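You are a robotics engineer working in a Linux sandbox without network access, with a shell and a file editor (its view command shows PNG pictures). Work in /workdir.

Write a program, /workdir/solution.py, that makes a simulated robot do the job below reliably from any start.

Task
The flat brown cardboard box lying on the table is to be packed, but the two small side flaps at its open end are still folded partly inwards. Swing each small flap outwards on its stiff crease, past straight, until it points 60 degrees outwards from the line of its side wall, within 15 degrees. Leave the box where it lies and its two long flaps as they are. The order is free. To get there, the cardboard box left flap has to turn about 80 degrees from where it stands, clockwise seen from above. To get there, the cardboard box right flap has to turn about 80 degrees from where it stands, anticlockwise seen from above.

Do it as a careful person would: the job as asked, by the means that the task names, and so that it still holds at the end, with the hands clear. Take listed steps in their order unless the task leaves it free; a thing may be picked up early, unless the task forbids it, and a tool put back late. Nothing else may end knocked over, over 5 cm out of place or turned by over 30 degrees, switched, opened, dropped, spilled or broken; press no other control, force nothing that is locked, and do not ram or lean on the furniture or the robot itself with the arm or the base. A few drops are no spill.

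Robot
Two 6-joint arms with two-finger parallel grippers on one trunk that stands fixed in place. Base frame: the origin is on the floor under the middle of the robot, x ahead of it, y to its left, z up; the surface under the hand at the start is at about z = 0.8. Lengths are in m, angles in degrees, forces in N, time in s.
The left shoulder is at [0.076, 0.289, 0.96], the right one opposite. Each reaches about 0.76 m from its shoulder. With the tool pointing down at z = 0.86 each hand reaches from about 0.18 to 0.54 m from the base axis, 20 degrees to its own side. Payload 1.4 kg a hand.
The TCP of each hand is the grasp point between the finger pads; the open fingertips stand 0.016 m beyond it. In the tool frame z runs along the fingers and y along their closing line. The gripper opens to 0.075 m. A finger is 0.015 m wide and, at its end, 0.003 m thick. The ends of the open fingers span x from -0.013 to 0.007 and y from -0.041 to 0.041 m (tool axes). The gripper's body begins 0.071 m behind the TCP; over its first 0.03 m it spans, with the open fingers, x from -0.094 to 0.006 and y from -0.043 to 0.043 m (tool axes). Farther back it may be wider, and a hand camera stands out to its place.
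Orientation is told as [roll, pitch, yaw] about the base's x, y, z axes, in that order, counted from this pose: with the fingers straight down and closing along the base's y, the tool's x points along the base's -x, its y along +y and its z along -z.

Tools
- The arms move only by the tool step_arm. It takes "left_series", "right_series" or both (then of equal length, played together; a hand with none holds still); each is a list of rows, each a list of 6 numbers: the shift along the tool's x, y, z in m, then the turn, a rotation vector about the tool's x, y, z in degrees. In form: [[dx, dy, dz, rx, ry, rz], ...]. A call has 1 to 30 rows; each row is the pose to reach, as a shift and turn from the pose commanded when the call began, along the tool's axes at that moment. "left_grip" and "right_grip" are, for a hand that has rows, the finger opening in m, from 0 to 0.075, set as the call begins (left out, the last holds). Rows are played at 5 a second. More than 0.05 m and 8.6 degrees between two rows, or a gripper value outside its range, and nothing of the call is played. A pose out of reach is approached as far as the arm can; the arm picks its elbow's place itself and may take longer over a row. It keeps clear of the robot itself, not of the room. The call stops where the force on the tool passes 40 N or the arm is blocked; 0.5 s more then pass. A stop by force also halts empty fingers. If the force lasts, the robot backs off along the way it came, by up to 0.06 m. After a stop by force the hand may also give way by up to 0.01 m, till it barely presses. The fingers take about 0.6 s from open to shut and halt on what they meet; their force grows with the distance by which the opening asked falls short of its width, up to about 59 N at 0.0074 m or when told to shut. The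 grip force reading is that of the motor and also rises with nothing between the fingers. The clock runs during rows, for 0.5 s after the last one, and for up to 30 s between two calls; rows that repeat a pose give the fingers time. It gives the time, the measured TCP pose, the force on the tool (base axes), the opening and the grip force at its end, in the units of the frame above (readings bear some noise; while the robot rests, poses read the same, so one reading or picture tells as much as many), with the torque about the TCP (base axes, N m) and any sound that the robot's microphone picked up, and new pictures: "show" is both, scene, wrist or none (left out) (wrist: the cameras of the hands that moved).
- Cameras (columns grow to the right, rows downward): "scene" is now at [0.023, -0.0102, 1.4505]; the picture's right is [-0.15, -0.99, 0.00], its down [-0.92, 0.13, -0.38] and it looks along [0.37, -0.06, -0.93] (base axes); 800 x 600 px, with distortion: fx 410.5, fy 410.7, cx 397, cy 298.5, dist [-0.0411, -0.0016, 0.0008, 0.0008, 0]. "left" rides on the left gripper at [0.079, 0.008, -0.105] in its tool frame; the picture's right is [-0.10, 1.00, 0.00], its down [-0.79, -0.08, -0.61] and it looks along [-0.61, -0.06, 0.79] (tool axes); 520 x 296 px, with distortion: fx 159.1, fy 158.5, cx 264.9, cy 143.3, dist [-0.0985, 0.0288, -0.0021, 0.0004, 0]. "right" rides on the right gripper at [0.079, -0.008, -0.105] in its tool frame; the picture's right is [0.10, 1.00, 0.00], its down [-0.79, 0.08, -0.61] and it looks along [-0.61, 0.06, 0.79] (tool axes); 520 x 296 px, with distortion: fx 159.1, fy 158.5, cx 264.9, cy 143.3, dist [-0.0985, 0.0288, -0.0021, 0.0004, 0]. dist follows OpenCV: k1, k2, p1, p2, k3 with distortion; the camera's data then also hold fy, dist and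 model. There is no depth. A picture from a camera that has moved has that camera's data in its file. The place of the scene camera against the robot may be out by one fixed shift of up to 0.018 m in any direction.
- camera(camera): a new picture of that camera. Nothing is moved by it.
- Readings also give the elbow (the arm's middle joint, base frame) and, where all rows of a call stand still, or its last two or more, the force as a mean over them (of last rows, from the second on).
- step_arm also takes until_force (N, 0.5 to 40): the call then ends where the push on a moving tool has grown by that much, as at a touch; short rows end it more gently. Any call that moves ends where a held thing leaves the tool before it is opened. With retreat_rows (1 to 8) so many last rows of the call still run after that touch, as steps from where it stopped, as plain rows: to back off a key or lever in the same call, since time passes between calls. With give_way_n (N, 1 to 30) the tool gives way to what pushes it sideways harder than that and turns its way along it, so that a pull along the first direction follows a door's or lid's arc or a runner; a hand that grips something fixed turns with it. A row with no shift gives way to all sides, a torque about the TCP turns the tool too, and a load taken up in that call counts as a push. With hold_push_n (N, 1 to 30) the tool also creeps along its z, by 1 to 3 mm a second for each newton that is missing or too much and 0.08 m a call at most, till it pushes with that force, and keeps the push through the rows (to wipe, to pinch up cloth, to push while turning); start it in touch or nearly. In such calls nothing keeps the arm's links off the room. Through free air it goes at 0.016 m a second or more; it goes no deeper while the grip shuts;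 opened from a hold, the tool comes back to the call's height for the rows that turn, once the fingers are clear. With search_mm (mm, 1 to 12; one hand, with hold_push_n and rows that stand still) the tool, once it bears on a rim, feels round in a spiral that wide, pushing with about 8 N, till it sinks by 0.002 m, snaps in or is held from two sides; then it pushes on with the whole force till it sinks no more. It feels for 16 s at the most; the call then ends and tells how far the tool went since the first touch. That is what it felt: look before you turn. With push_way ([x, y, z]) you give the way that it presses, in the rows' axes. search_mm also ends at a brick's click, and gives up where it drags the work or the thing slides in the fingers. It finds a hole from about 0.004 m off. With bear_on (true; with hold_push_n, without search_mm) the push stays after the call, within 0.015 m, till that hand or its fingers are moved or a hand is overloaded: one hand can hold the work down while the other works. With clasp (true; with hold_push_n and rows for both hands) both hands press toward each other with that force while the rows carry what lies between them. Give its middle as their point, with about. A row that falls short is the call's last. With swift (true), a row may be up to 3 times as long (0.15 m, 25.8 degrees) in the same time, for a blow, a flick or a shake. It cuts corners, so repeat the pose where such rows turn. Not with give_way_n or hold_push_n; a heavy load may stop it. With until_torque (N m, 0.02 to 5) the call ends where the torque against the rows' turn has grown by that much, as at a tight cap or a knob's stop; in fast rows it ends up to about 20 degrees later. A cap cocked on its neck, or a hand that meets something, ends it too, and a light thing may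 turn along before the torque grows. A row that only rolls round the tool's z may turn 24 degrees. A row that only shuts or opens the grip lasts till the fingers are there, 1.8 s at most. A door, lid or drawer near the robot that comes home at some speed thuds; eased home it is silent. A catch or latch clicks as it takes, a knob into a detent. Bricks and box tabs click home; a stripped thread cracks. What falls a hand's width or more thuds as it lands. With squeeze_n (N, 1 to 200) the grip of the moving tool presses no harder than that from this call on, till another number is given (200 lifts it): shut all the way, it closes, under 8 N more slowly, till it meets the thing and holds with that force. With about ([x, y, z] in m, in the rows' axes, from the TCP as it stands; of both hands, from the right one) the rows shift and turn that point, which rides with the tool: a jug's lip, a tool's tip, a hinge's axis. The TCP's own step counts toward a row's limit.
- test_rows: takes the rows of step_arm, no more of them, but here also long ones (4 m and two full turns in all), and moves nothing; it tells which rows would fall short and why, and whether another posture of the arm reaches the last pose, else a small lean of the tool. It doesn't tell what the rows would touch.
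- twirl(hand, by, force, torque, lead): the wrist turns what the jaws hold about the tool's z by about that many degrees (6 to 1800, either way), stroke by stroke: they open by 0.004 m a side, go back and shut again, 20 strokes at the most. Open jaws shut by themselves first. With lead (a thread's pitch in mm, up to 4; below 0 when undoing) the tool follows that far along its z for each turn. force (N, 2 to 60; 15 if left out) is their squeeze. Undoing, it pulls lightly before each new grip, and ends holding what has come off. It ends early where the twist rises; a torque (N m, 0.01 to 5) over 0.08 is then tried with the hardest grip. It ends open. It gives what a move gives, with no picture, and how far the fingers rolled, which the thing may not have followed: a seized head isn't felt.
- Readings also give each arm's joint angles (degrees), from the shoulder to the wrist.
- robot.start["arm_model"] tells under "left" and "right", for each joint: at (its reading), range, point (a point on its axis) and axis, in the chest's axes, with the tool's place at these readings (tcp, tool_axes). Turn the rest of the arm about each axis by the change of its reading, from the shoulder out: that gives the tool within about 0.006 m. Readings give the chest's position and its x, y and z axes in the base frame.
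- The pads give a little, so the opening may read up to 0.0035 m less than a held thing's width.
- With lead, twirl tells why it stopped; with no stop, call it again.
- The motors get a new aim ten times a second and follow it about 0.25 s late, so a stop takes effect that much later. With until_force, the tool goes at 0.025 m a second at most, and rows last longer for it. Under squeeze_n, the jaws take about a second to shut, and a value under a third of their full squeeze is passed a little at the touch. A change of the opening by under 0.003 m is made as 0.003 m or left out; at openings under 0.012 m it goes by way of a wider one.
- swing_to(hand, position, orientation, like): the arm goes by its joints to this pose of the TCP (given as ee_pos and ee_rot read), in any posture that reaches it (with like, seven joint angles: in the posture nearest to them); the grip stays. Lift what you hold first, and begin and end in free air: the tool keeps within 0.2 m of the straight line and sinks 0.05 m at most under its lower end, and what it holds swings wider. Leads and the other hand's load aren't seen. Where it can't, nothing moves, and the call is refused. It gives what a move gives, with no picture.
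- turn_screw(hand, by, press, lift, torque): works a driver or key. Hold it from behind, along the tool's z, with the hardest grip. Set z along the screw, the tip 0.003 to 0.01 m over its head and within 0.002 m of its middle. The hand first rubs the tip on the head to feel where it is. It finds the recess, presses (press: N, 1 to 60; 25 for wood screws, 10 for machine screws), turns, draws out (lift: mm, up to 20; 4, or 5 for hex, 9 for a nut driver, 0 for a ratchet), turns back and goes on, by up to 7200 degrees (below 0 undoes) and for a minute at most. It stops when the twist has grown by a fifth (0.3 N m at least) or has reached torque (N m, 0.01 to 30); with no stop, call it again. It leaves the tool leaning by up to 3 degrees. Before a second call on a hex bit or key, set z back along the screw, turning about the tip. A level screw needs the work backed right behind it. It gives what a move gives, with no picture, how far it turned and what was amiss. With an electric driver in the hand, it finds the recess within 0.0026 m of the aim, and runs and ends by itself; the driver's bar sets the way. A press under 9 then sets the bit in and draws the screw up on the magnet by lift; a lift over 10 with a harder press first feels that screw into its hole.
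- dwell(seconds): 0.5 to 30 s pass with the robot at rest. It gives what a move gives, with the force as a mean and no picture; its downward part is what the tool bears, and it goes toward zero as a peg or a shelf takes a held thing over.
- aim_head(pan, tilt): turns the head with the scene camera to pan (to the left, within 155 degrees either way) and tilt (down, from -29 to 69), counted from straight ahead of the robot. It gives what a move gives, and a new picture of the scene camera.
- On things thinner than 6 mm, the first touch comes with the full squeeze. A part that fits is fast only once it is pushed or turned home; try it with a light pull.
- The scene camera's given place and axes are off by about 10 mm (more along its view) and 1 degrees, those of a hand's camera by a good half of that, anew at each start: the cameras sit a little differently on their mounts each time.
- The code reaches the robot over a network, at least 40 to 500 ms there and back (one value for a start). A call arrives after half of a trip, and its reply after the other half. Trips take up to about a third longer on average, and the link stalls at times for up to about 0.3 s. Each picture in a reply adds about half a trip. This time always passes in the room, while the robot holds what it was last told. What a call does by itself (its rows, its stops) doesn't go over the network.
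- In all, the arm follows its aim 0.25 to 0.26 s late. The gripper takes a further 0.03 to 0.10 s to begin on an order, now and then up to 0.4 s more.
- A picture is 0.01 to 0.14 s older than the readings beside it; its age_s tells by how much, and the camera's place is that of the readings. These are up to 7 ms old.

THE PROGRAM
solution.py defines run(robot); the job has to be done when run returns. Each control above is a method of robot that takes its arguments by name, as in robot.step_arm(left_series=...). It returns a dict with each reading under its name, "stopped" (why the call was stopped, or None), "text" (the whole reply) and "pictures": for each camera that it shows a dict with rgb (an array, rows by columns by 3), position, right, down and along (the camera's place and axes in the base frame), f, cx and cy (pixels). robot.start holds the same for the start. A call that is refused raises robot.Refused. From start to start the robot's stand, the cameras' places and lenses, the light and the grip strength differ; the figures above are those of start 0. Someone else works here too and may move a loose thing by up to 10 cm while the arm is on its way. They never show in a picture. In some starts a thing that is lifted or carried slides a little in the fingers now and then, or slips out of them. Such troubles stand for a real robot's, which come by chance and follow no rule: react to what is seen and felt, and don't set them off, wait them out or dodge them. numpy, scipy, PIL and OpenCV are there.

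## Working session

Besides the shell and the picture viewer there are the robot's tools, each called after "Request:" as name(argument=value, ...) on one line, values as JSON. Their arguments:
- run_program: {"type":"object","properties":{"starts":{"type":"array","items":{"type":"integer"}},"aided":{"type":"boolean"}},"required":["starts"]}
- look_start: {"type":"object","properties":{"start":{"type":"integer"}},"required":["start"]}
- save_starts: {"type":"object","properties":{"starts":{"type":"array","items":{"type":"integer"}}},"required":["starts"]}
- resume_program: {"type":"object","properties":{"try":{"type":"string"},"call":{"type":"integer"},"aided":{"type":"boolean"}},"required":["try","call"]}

Start 0 reads:
t: 0.0
left_ee_pos: [0.3218, 0.0882, 0.9611]
left_ee_rot: [-0.1, -0.2, -0.3]
left_ft_force: [0.1, 0.6, 0.3]
left_ft_torque: [0.03, 0.01, -0.01]
left_finger_gap: 0.0749
left_grasp_force: 0.1
left_joint angles: [34.8, 21.9, 0.0, 82.5, 75.2, 90.0, 34.5]
left_elbow: [0.1571, 0.2319, 1.2049]
right_ee_pos: [0.31, -0.1209, 0.9607]
right_ee_rot: [0.6, 0.0, 0.1]
right_ft_force: [-0.5, 0.0, -0.5]
right_ft_torque: [0.0, -0.02, -0.03]
right_finger_gap: 0.0749
right_grasp_force: 0.0
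right_joint angles: [31.1, 15.6, 0.0, 91.1, 73.0, 89.5, 31.0]
right_elbow: [0.1379, -0.253, 1.2142]
chest position: [-0.0001, -0.0, 0.9601]
chest axes: [[1.0, 0.0, 0.0], [0.0, 1.0, 0.0], [0.0, 0.0, 1.0]]
head pan, tilt: [-8.4, 67.7]
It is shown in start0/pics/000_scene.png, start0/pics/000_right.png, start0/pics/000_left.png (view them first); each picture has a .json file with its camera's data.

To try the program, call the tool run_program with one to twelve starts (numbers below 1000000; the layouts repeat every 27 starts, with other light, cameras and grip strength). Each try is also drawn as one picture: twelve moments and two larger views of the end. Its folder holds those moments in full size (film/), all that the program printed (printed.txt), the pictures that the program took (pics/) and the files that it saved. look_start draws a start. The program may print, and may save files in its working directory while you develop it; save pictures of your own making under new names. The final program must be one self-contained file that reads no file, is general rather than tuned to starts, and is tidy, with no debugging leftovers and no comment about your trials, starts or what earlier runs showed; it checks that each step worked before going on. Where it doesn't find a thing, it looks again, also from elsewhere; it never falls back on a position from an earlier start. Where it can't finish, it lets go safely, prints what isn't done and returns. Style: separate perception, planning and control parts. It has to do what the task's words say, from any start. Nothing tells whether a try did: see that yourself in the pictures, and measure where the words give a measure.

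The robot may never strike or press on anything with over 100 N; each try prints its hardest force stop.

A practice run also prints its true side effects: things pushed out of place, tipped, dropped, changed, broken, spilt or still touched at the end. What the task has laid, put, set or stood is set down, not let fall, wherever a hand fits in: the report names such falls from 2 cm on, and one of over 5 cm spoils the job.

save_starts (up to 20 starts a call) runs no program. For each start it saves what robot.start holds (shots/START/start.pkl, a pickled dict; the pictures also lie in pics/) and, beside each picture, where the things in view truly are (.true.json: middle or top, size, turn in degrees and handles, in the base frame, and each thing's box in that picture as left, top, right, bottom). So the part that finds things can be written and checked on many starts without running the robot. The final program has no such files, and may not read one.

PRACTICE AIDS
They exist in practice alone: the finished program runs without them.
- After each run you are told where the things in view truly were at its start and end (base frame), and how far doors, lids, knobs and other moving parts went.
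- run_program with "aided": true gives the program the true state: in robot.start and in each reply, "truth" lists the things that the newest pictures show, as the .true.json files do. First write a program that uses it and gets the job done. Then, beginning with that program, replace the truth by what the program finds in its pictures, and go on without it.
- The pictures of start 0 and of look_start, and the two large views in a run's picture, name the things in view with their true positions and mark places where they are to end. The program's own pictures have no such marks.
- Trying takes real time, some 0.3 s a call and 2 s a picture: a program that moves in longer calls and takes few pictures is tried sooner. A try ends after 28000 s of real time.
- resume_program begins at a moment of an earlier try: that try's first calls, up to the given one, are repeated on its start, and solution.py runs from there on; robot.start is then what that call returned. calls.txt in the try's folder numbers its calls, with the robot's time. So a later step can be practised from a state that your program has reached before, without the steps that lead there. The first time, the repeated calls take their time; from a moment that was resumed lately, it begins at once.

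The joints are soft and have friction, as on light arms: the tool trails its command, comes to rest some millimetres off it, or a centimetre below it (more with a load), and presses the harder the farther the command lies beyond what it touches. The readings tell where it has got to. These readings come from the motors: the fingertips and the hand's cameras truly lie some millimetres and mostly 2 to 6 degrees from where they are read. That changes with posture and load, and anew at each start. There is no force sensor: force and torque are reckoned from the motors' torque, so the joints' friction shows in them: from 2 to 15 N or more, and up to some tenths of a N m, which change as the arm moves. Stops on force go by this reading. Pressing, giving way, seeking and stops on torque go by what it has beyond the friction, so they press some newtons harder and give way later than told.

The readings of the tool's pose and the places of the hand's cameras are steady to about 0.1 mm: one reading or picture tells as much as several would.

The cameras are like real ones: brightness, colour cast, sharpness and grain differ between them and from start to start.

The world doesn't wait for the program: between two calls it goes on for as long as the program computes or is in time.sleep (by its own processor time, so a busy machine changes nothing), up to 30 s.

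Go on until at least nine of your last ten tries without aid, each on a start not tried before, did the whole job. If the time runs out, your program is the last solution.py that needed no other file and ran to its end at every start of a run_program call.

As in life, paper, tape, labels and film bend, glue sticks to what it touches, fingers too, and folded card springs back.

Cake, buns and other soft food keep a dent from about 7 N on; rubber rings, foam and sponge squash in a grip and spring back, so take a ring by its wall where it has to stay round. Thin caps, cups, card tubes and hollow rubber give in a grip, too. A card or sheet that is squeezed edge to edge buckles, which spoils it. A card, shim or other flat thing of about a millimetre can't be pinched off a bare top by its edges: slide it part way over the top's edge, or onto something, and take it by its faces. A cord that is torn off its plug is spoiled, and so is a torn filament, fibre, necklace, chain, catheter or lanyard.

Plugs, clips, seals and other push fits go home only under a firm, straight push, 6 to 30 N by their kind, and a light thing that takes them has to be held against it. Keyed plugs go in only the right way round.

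```bash
cd /workdir; ls -laR . | head -50; cat start0/pics/*.json; nproc; python3 -c "import cv2, scipy, numpy; print(cv2.__version__, scipy.__version__, numpy.__version__)"
```

```text
.:
total 16
drwxr-xr-x  4 agent agent 4096 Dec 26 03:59 .
drwxr-xr-x 22 root  root  4096 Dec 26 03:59 ..
drwxr-xr-x  2 agent agent 4096 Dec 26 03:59 pics
drwxr-xr-x  3 agent agent 4096 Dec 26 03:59 start0

./pics:
total 8
drwxr-xr-x 2 agent agent 4096 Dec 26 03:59 .
drwxr-xr-x 4 agent agent 4096 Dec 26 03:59 ..

./start0:
total 12
drwxr-xr-x 3 agent agent 4096 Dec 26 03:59 .
drwxr-xr-x 4 agent agent 4096 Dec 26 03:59 ..
drwxr-xr-x 2 agent agent 4096 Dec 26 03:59 pics

./start0/pics:
total 1220
drwxr-xr-x 2 agent agent   4096 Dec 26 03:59 .
drwxr-xr-x 3 agent agent   4096 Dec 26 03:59 ..
-rw-r--r-- 1 agent agent    278 Jan  1  1970 000_left.json
-rw-r--r-- 1 agent agent 248318 Jan  1  1970 000_left.png
-rw-r--r-- 1 agent agent    276 Jan  1  1970 000_right.json
-rw-r--r-- 1 agent agent 214133 Jan  1  1970 000_right.png
-rw-r--r-- 1 agent agent    277 Jan  1  1970 000_scene.json
-rw-r--r-- 1 agent agent 759186 Jan  1  1970 000_scene.png
{"position": [0.2414, 0.0973, 1.066], "right": [0.1024, 0.9948, -0.0016], "down": [0.7838, -0.0797, 0.6159], "along": [0.6125, -0.0643, -0.7878], "f": 159.1, "cx": 264.9, "cy": 143.3, "fy": 158.5, "dist": [-0.0985, 0.0288, -0.0021, 0.0004, 0], "model": "radial", "age_s": 0.025}{"position": [0.2298, -0.1301, 1.0649], "right": [-0.0988, 0.995, 0.0099], "down": [0.7865, 0.072, 0.6133], "along": [0.6096, 0.0684, -0.7898], "f": 159.1, "cx": 264.9, "cy": 143.3, "fy": 158.5, "dist": [-0.0985, 0.0288, -0.0021, 0.0004, 0], "model": "radial", "age_s": 0.042}{"position": [0.023, -0.0102, 1.4505], "right": [-0.1454, -0.9894, 0.0], "down": [-0.9156, 0.1345, -0.379], "along":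 [0.3749, -0.0551, -0.9254], "f": 410.5, "cx": 397.0, "cy": 298.5, "fy": 410.7, "dist": [-0.0411, -0.0016, 0.0008, 0.0008, 0], "model": "radial", "age_s": 0.037}2
4.12.0 1.16.1 2.3.5
```

View /workdir/start0/pics/000_scene.png

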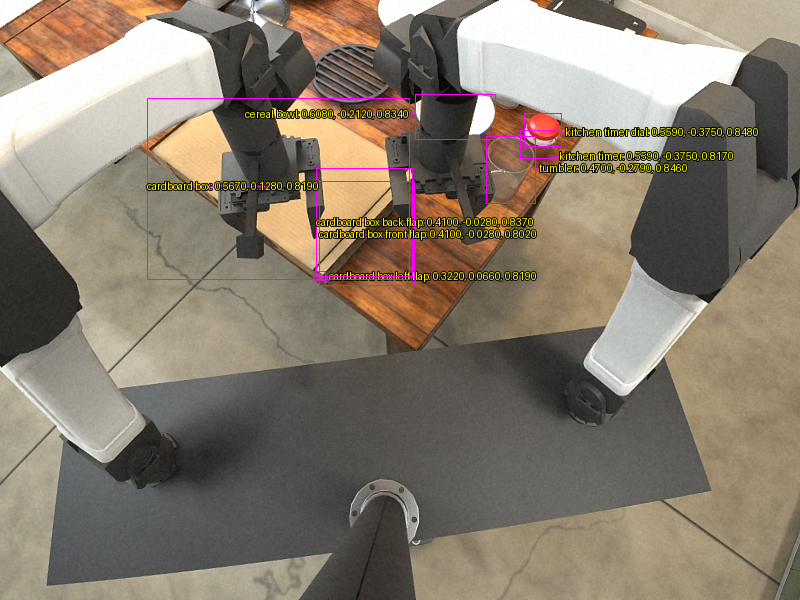

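View /workdir/start0/pics/000_right.png

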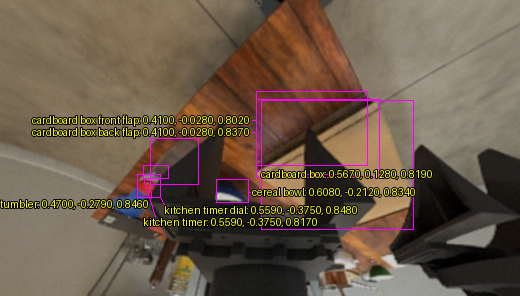

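View /workdir/start0/pics/000_left.png

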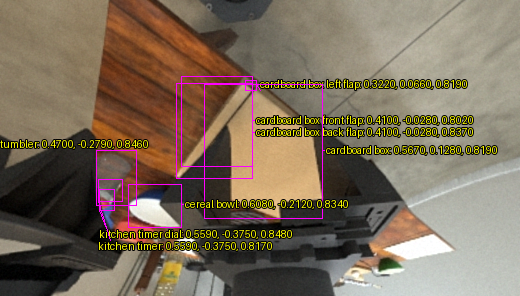

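Request:
save_starts(starts=[0,1,2,3,4,5,6,7,8,9,10,11,12,13,14,15,16,17,18,19])

```text
shots/0: start.pkl, pics/000_scene.true.json, pics/000_right.true.json, pics/000_left.true.json
shots/1: start.pkl, pics/000_scene.true.json, pics/000_right.true.json, pics/000_left.true.json
shots/2: start.pkl, pics/000_scene.true.json, pics/000_right.true.json, pics/000_left.true.json
shots/3: start.pkl, pics/000_scene.true.json, pics/000_right.true.json, pics/000_left.true.json
shots/4: start.pkl, pics/000_scene.true.json, pics/000_right.true.json, pics/000_left.true.json
shots/5: start.pkl, pics/000_scene.true.json, pics/000_right.true.json, pics/000_left.true.json
shots/6: start.pkl, pics/000_scene.true.json, pics/000_right.true.json, pics/000_left.true.json
shots/7: start.pkl, pics/000_scene.true.json, pics/000_right.true.json, pics/000_left.true.json
shots/8: start.pkl, pics/000_scene.true.json, pics/000_right.true.json, pics/000_left.true.json
shots/9: start.pkl, pics/000_scene.true.json, pics/000_right.true.json, pics/000_left.true.json
shots/10: start.pkl, pics/000_scene.true.json, pics/000_right.true.json, pics/000_left.true.json
shots/11: start.pkl, pics/000_scene.true.json, pics/000_right.true.json, pics/000_left.true.json
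shots/12: start.pkl, pics/000_scene.true.json, pics/000_right.true.json, pics/000_left.true.json
shots/13: start.pkl, pics/000_scene.true.json, pics/000_right.true.json, pics/000_left.true.json
shots/14: start.pkl, pics/000_scene.true.json, pics/000_right.true.json, pics/000_left.true.json
shots/15: start.pkl, pics/000_scene.true.json, pics/000_right.true.json, pics/000_left.true.json
shots/16: start.pkl, pics/000_scene.true.json, pics/000_right.true.json, pics/000_left.true.json
shots/17: start.pkl, pics/000_scene.true.json, pics/000_right.true.json, pics/000_left.true.json
shots/18: start.pkl, pics/000_scene.true.json, pics/000_right.true.json, pics/000_left.true.json
shots/19: start.pkl, pics/000_scene.true.json, pics/000_right.true.json, pics/000_left.true.json
```

Request:
save_starts(starts=[20,21,22,23,24,25,26,27,28,29])

```text
shots/20: start.pkl, pics/000_scene.true.json, pics/000_right.true.json, pics/000_left.true.json
shots/21: start.pkl, pics/000_scene.true.json, pics/000_right.true.json, pics/000_left.true.json
shots/22: start.pkl, pics/000_scene.true.json, pics/000_right.true.json, pics/000_left.true.json
shots/23: start.pkl, pics/000_scene.true.json, pics/000_right.true.json, pics/000_left.true.json
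shots/24: start.pkl, pics/000_scene.true.json, pics/000_right.true.json, pics/000_left.true.json
shots/25: start.pkl, pics/000_scene.true.json, pics/000_right.true.json, pics/000_left.true.json
shots/26: start.pkl, pics/000_scene.true.json, pics/000_right.true.json, pics/000_left.true.json
shots/27: start.pkl, pics/000_scene.true.json, pics/000_right.true.json, pics/000_left.true.json
shots/28: start.pkl, pics/000_scene.true.json, pics/000_right.true.json, pics/000_left.true.json
shots/29: start.pkl, pics/000_scene.true.json, pics/000_right.true.json, pics/000_left.true.json
```

```bash
cd /workdir; ls shots/0 shots/0/pics; cat shots/0/pics/000_scene.true.json; echo; python3 -c "
import pickle
s=pickle.load(open('shots/0/start.pkl','rb'))
for k,v in s.items():
    if k=='pictures':
        for c,p in v.items(): print(c,{a:(b if a!='rgb' else b.shape) for a,b in p.items()})
    else: print(k,repr(v))
"
python3 -c "
from PIL import Image
for j in range(3):
    im=Image.new('RGB',(1800,1350))
    for i in range(9):
        im.paste(Image.open(f'shots/{j*9+i}/pics/000_scene.png').resize((600,450)),(600*(i%3),450*(i//3)))
    im.save(f'/tmp/m{j}.png')
"
```

```text
shots/0:
pics
start.pkl

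shots/0/pics:
000_left.json
000_left.png
000_left.true.json
000_right.json
000_right.png
000_right.true.json
000_scene.json
000_scene.png
000_scene.true.json
{"time_s": 0.0, "things": [{"name": "cardboard box left flap", "centre": [0.322, 0.066, 0.819], "handles": [[0.321, 0.064, 0.819]], "moves": "turns", "axis": [0.0, 0.0, -1.0], "pivot": [0.326, 0.074, 0.819], "now": -20.0, "shut_open": [-90.0, 60.0], "box": [313, 271, 325, 280]}, {"name": "cardboard box back flap", "centre": [0.41, -0.028, 0.837], "handles": [[0.409, -0.03, 0.837]], "moves": "turns", "axis": [-0.71, 0.71, 0.0], "pivot": [0.416, -0.023, 0.836], "now": 4.0, "shut_open": [-90.0, 60.0], "box": [316, 168, 412, 276]}, {"name": "cardboard box front flap", "centre": [0.41, -0.028, 0.802], "handles": [[0.409, -0.03, 0.802]], "moves": "turns", "axis": [0.71, -0.71, 0.0], "pivot": [0.416, -0.023, 0.802], "now": -0.9, "shut_open": [-90.0, 60.0], "box": [319, 181, 414, 285]}, {"name": "tumbler", "centre": [0.47, -0.279, 0.846], "size": [0.08, 0.078, 0.092], "yaw": -135.0, "tilt": 0, "foot_top_z": [0.8, 0.892], "box": [486, 136, 535, 203]}, {"name": "cardboard box", "centre": [0.567, 0.128, 0.819], "size": [0.268, 0.038, 0.417], "yaw": -45.0, "tilt": 90, "foot_top_z": [0.8, 0.838], "box": [147, 98, 409, 279]}, {"name": "cereal bowl", "centre": [0.608, -0.212, 0.834], "size": [0.15, 0.148, 0.068], "yaw": -135.0, "tilt": 0, "foot_top_z": [0.8, 0.868], "box": [415, 94, 495, 139]}, {"name": "kitchen timer dial", "centre": [0.559, -0.375, 0.848], "moves": "turns", "axis": [0.0, 0.0, -1.0], "pivot": [0.559, -0.375, 0.839], "now": 0.0, "shut_open": [0.0, 355.0], "box": [524, 113, 561, 146]}, {"name": "kitchen timer", "centre": [0.559, -0.375, 0.817], "size": [0.062, 0.062, 0.034], "yaw": -135.0, "tilt": 0, "foot_top_z":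 [0.8, 0.834], "box": [520, 130, 555, 158]}]}
stopped None
text 't: 0.0\nleft_ee_pos: [0.3218, 0.0882, 0.9611]\nleft_ee_rot: [-0.1, -0.2, -0.3]\nleft_ft_force: [0.1, 0.6, 0.3]\nleft_ft_torque: [0.03, 0.01, -0.01]\nleft_finger_gap: 0.0749\nleft_grasp_force: 0.1\nleft_joint angles: [34.8, 21.9, 0.0, 82.5, 75.2, 90.0, 34.5]\nleft_elbow: [0.1571, 0.2319, 1.2049]\nright_ee_pos: [0.31, -0.1209, 0.9607]\nright_ee_rot: [0.6, 0.0, 0.1]\nright_ft_force: [-0.5, 0.0, -0.5]\nright_ft_torque: [0.0, -0.02, -0.03]\nright_finger_gap: 0.0749\nright_grasp_force: 0.0\nright_joint angles: [31.1, 15.6, 0.0, 91.1, 73.0, 89.5, 31.0]\nright_elbow: [0.1379, -0.253, 1.2142]\nchest position: [-0.0001, -0.0, 0.9601]\nchest axes: [[1.0, 0.0, 0.0], [0.0, 1.0, 0.0], [0.0, 0.0, 1.0]]\nhead pan, tilt: [-8.4, 67.7]'
t 0.0
left_ee_pos [0.3218, 0.0882, 0.9611]
left_ee_rot [-0.1, -0.2, -0.3]
left_ft_force [0.1, 0.6, 0.3]
left_ft_torque [0.03, 0.01, -0.01]
left_finger_gap 0.0749
left_grasp_force 0.1
left_joint angles [34.8, 21.9, 0.0, 82.5, 75.2, 90.0, 34.5]
left_elbow [0.1571, 0.2319, 1.2049]
right_ee_pos [0.31, -0.1209, 0.9607]
right_ee_rot [0.6, 0.0, 0.1]
right_ft_force [-0.5, 0.0, -0.5]
right_ft_torque [0.0, -0.02, -0.03]
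right_finger_gap 0.0749
right_grasp_force 0.0
right_joint angles [31.1, 15.6, 0.0, 91.1, 73.0, 89.5, 31.0]
right_elbow [0.1379, -0.253, 1.2142]
chest position [-0.0001, -0.0, 0.9601]
chest axes [[1.0, 0.0, 0.0], [0.0, 1.0, 0.0], [0.0, 0.0, 1.0]]
head pan, tilt [-8.4, 67.7]
scene {'position': array([ 0.023 , -0.0102,  1.4505]), 'right': array([-0.1454, -0.9894,  0.    ]), 'down': array([-0.9156,  0.1345, -0.379 ]), 'along': array([ 0.3749, -0.0551, -0.9254]), 'f': 410.5, 'cx': 397.0, 'cy': 298.5, 'fy': 410.7, 'dist': array([-0.0411, -0.0016,  0.0008,  0.0008,  0.    ]), 'model': 'radial', 'age_s': 0.037, 'rgb': (600, 800, 3)}
right {'position': array([ 0.2298, -0.1301,  1.0649]), 'right': array([-0.0988,  0.995 ,  0.0099]), 'down': array([0.7865, 0.072 , 0.6133]), 'along': array([ 0.6096,  0.0684, -0.7898]), 'f': 159.1, 'cx': 264.9, 'cy': 143.3, 'fy': 158.5, 'dist': array([-0.0985,  0.0288, -0.0021,  0.0004,  0.    ]), 'model': 'radial', 'age_s': 0.042, 'rgb': (296, 520, 3)}
left {'position': array([0.2414, 0.0973, 1.066 ]), 'right': array([ 0.1024,  0.9948, -0.0016]), 'down': array([ 0.7838, -0.0797,  0.6159]), 'along': array([ 0.6125, -0.0643, -0.7878]), 'f': 159.1, 'cx': 264.9, 'cy': 143.3, 'fy': 158.5, 'dist': array([-0.0985,  0.0288, -0.0021,  0.0004,  0.    ]), 'model': 'radial', 'age_s': 0.025, 'rgb': (296, 520, 3)}
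arm_model {'left': {'at': [34.76, 21.94, 0.0, 82.54, 75.24, 90.03, 34.5], 'range': [[-148.0, 173.0], [-88.0, 118.0], [0.0, 0.0], [2.0, 175.0], [-88.0, 88.0], [2.0, 178.0], [-118.0, 118.0]], 'point': [[0.06, 0.3, -0.0409], [0.0764, 0.2886, 0.0], [0.0764, 0.2886, 0.0], [0.1574, 0.2323, 0.2449], [0.3646, 0.0885, 0.2417], [0.3974, 0.0658, 0.1679], [0.3651, 0.0883, 0.1324]], 'axis': [[0.0, 0.0, -1.0], [0.5702, 0.8215, 0.0], [0.0, 0.0, 0.0], [0.5702, 0.8215, 0.0], [0.5702, 0.8215, 0.0], [0.8215, -0.5702, 0.0049], [-0.0043, 0.0024, 1.0]], 'slides': [False, False, False, False, False, False, False], 'tcp': [0.3217, 0.0882, 0.0012], 'tool_axes': [[-1.0, 0.0045, -0.0043], [0.0045, 1.0, -0.0023], [0.0043, -0.0024, -1.0]]}, 'right': {'at': [31.13, 15.64, 0.0, 91.05, 72.99, 89.54, 31.04], 'range': [[-148.0, 173.0], [-88.0, 118.0], [0.0, 0.0], [2.0, 175.0], [-88.0, 88.0], [2.0, 178.0], [-118.0, 118.0]], 'point': [[0.06, -0.3, -0.0409], [0.0771, -0.2896, 0.0], [0.0771, -0.2896, 0.0], [0.138, -0.2528, 0.2542], [0.3537, -0.1226, 0.2413], [0.3878, -0.102, 0.1675], [0.354, -0.1221, 0.132]], 'axis': [[0.0, 0.0, 1.0], [-0.5171, 0.856, 0.0], [0.0, 0.0, 0.0], [-0.5171, 0.856, 0.0], [-0.5171, 0.856, 0.0], [-0.8559, -0.517, -0.0054], [0.0005, 0.0097, -1.0]], 'slides': [False, False, False, False, False, False, False], 'tcp': [0.3101, -0.1208, 0.001], 'tool_axes': [[-1.0, -0.0016, -0.0005], [-0.0016, 1.0, 0.0097], [0.0005, 0.0097, -1.0]]}}
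```

View /tmp/m0.png

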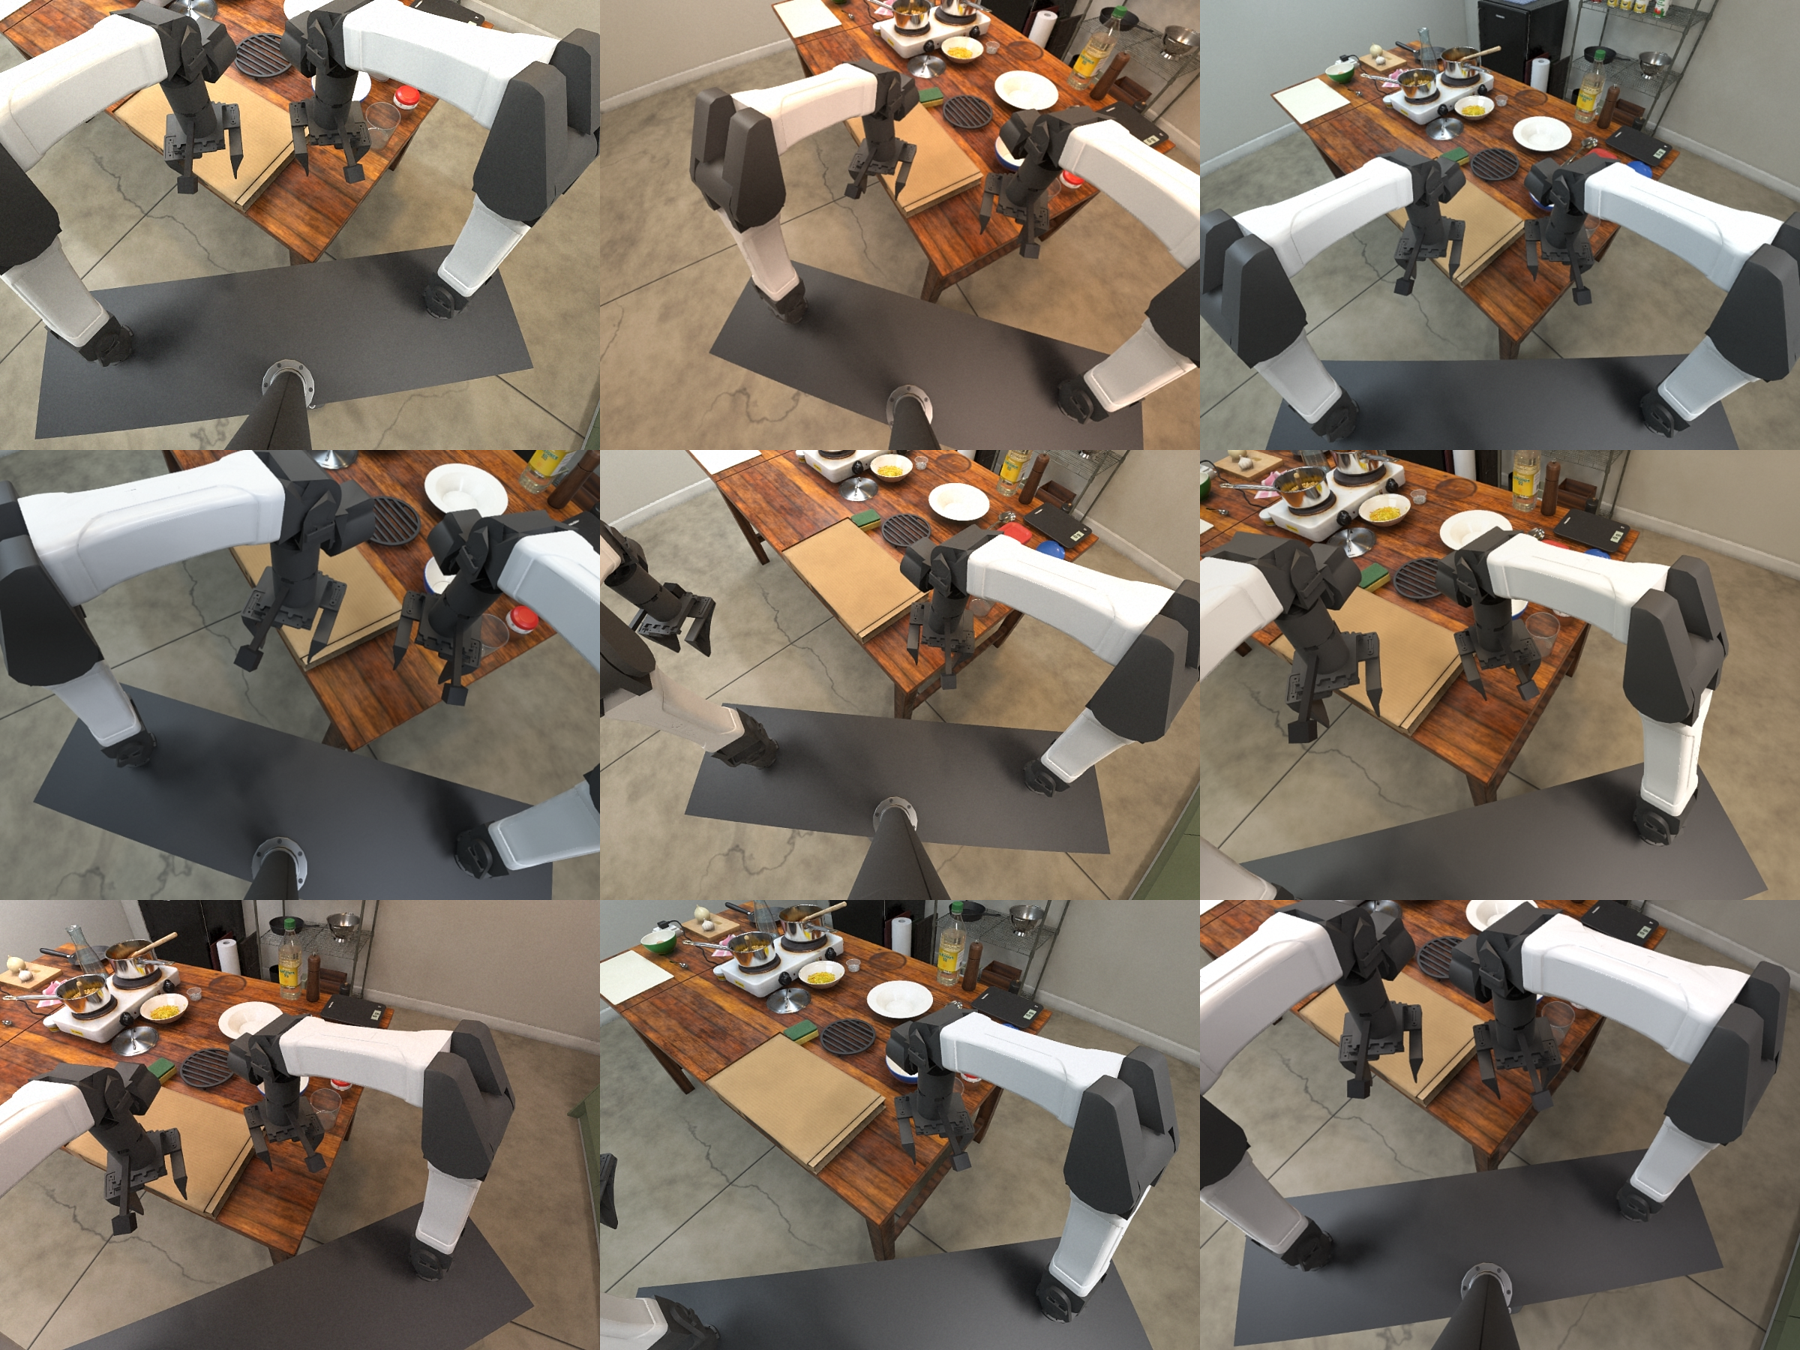

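```bash
cd /workdir; python3 -c "
import json,pickle
for i in range(30):
    s=pickle.load(open(f'shots/{i}/start.pkl','rb'))
    T={}
    for c in ['scene','left','right']:
        for t in json.load(open(f'shots/{i}/pics/000_{c}.true.json'))['things']: T[t['name']]=t
    b=T['cardboard box']
    print(i,b['centre'],b['size'],b['yaw'],[(n[14:16],T[n]['pivot'],T[n]['now']) for n in ['cardboard box left flap','cardboard box right flap'] if n in T],[T[n]['now'] for n in ['cardboard box back flap','cardboard box front flap'] if n in T])
    print('     ',s['left_ee_pos'],s['left_ee_rot'],s['right_ee_pos'],s['right_ee_rot'],s['head pan, tilt'],s['pictures']['scene']['position'],s['pictures']['scene']['f'],s['pictures']['left']['f'],s['pictures']['left']['rgb'].shape, s['arm_model']['left']['point'][0], s['chest position'])
    print('     ',[(n,t['centre'][:2]) for n,t in T.items() if 'cardboard' not in n])
" | cut -c1-330
```

```text
0 [0.567, 0.128, 0.819] [0.268, 0.038, 0.417] -45.0 [('le', [0.326, 0.074, 0.819], -20.0)] [4.0, -0.9]
      [0.3218, 0.0882, 0.9611] [-0.1, -0.2, -0.3] [0.31, -0.1209, 0.9607] [0.6, 0.0, 0.1] [-8.4, 67.7] [ 0.023  -0.0102  1.4505] 410.5 159.1 (296, 520, 3) [0.06, 0.3, -0.0409] [-0.0001, -0.0, 0.9601]
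      [('tumbler', [0.47, -0.279]), ('cereal bowl', [0.608, -0.212]), ('kitchen timer dial', [0.559, -0.375]), ('kitchen timer', [0.559, -0.375])]
1 [0.637, 0.199, 0.819] [0.268, 0.038, 0.417] -45.0 [('le', [0.396, 0.145, 0.819], -20.0)] [4.0, -0.9]
      [0.3488, 0.1856, 0.9606] [0.2, -0.2, -0.1] [0.3199, -0.096, 0.9605] [-0.1, -0.3, 0.3] [16.9, 61.4] [0.0313 0.0235 1.4588] 351.7 159.1 (296, 520, 3) [0.06, 0.3, -0.0409] [0.0001, 0.0001, 0.9599]
      [('tumbler', [0.541, -0.208]), ('cereal bowl', [0.679, -0.141]), ('kitchen timer dial', [0.629, -0.304]), ('kitchen timer', [0.629, -0.304])]
2 [0.602, 0.164, 0.819] [0.268, 0.038, 0.417] -45.0 [('le', [0.361, 0.109, 0.819], -20.0)] [4.0, -0.9]
      [0.3078, 0.1286, 0.9611] [-0.5, -0.2, 0.0] [0.3049, -0.1274, 0.9605] [0.0, 0.8, 0.3] [-1.1, 52.2] [ 0.0491 -0.0018  1.473 ] 362.0 159.1 (296, 520, 3) [0.06, 0.3, -0.0409] [0.0002, -0.0, 0.9601]
      [('tumbler', [0.506, -0.244]), ('cereal bowl', [0.644, -0.177]), ('kitchen timer dial', [0.594, -0.339]), ('kitchen timer', [0.594, -0.339])]
3 [0.567, 0.128, 0.819] [0.268, 0.038, 0.417] -45.0 [('le', [0.326, 0.074, 0.819], -20.0)] [4.0, -0.9]
      [0.2593, 0.0812, 1.0002] [-0.5, 0.1, -0.1] [0.3042, -0.134, 0.9605] [0.5, 0.1, 0.3] [16.0, 67.0] [0.0224 0.0195 1.4514] 439.1 159.1 (296, 520, 3) [0.06, 0.3, -0.0409] [-0.0, -0.0001, 0.96]
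      [('tumbler', [0.47, -0.279]), ('cereal bowl', [0.608, -0.212]), ('kitchen timer dial', [0.559, -0.375]), ('kitchen timer', [0.559, -0.375])]Traceback (most recent call last):
  File "<string>", line 8, in <module>
    b=T['cardboard box']
      ~^^^^^^^^^^^^^^^^^
KeyError: 'cardboard box'
```

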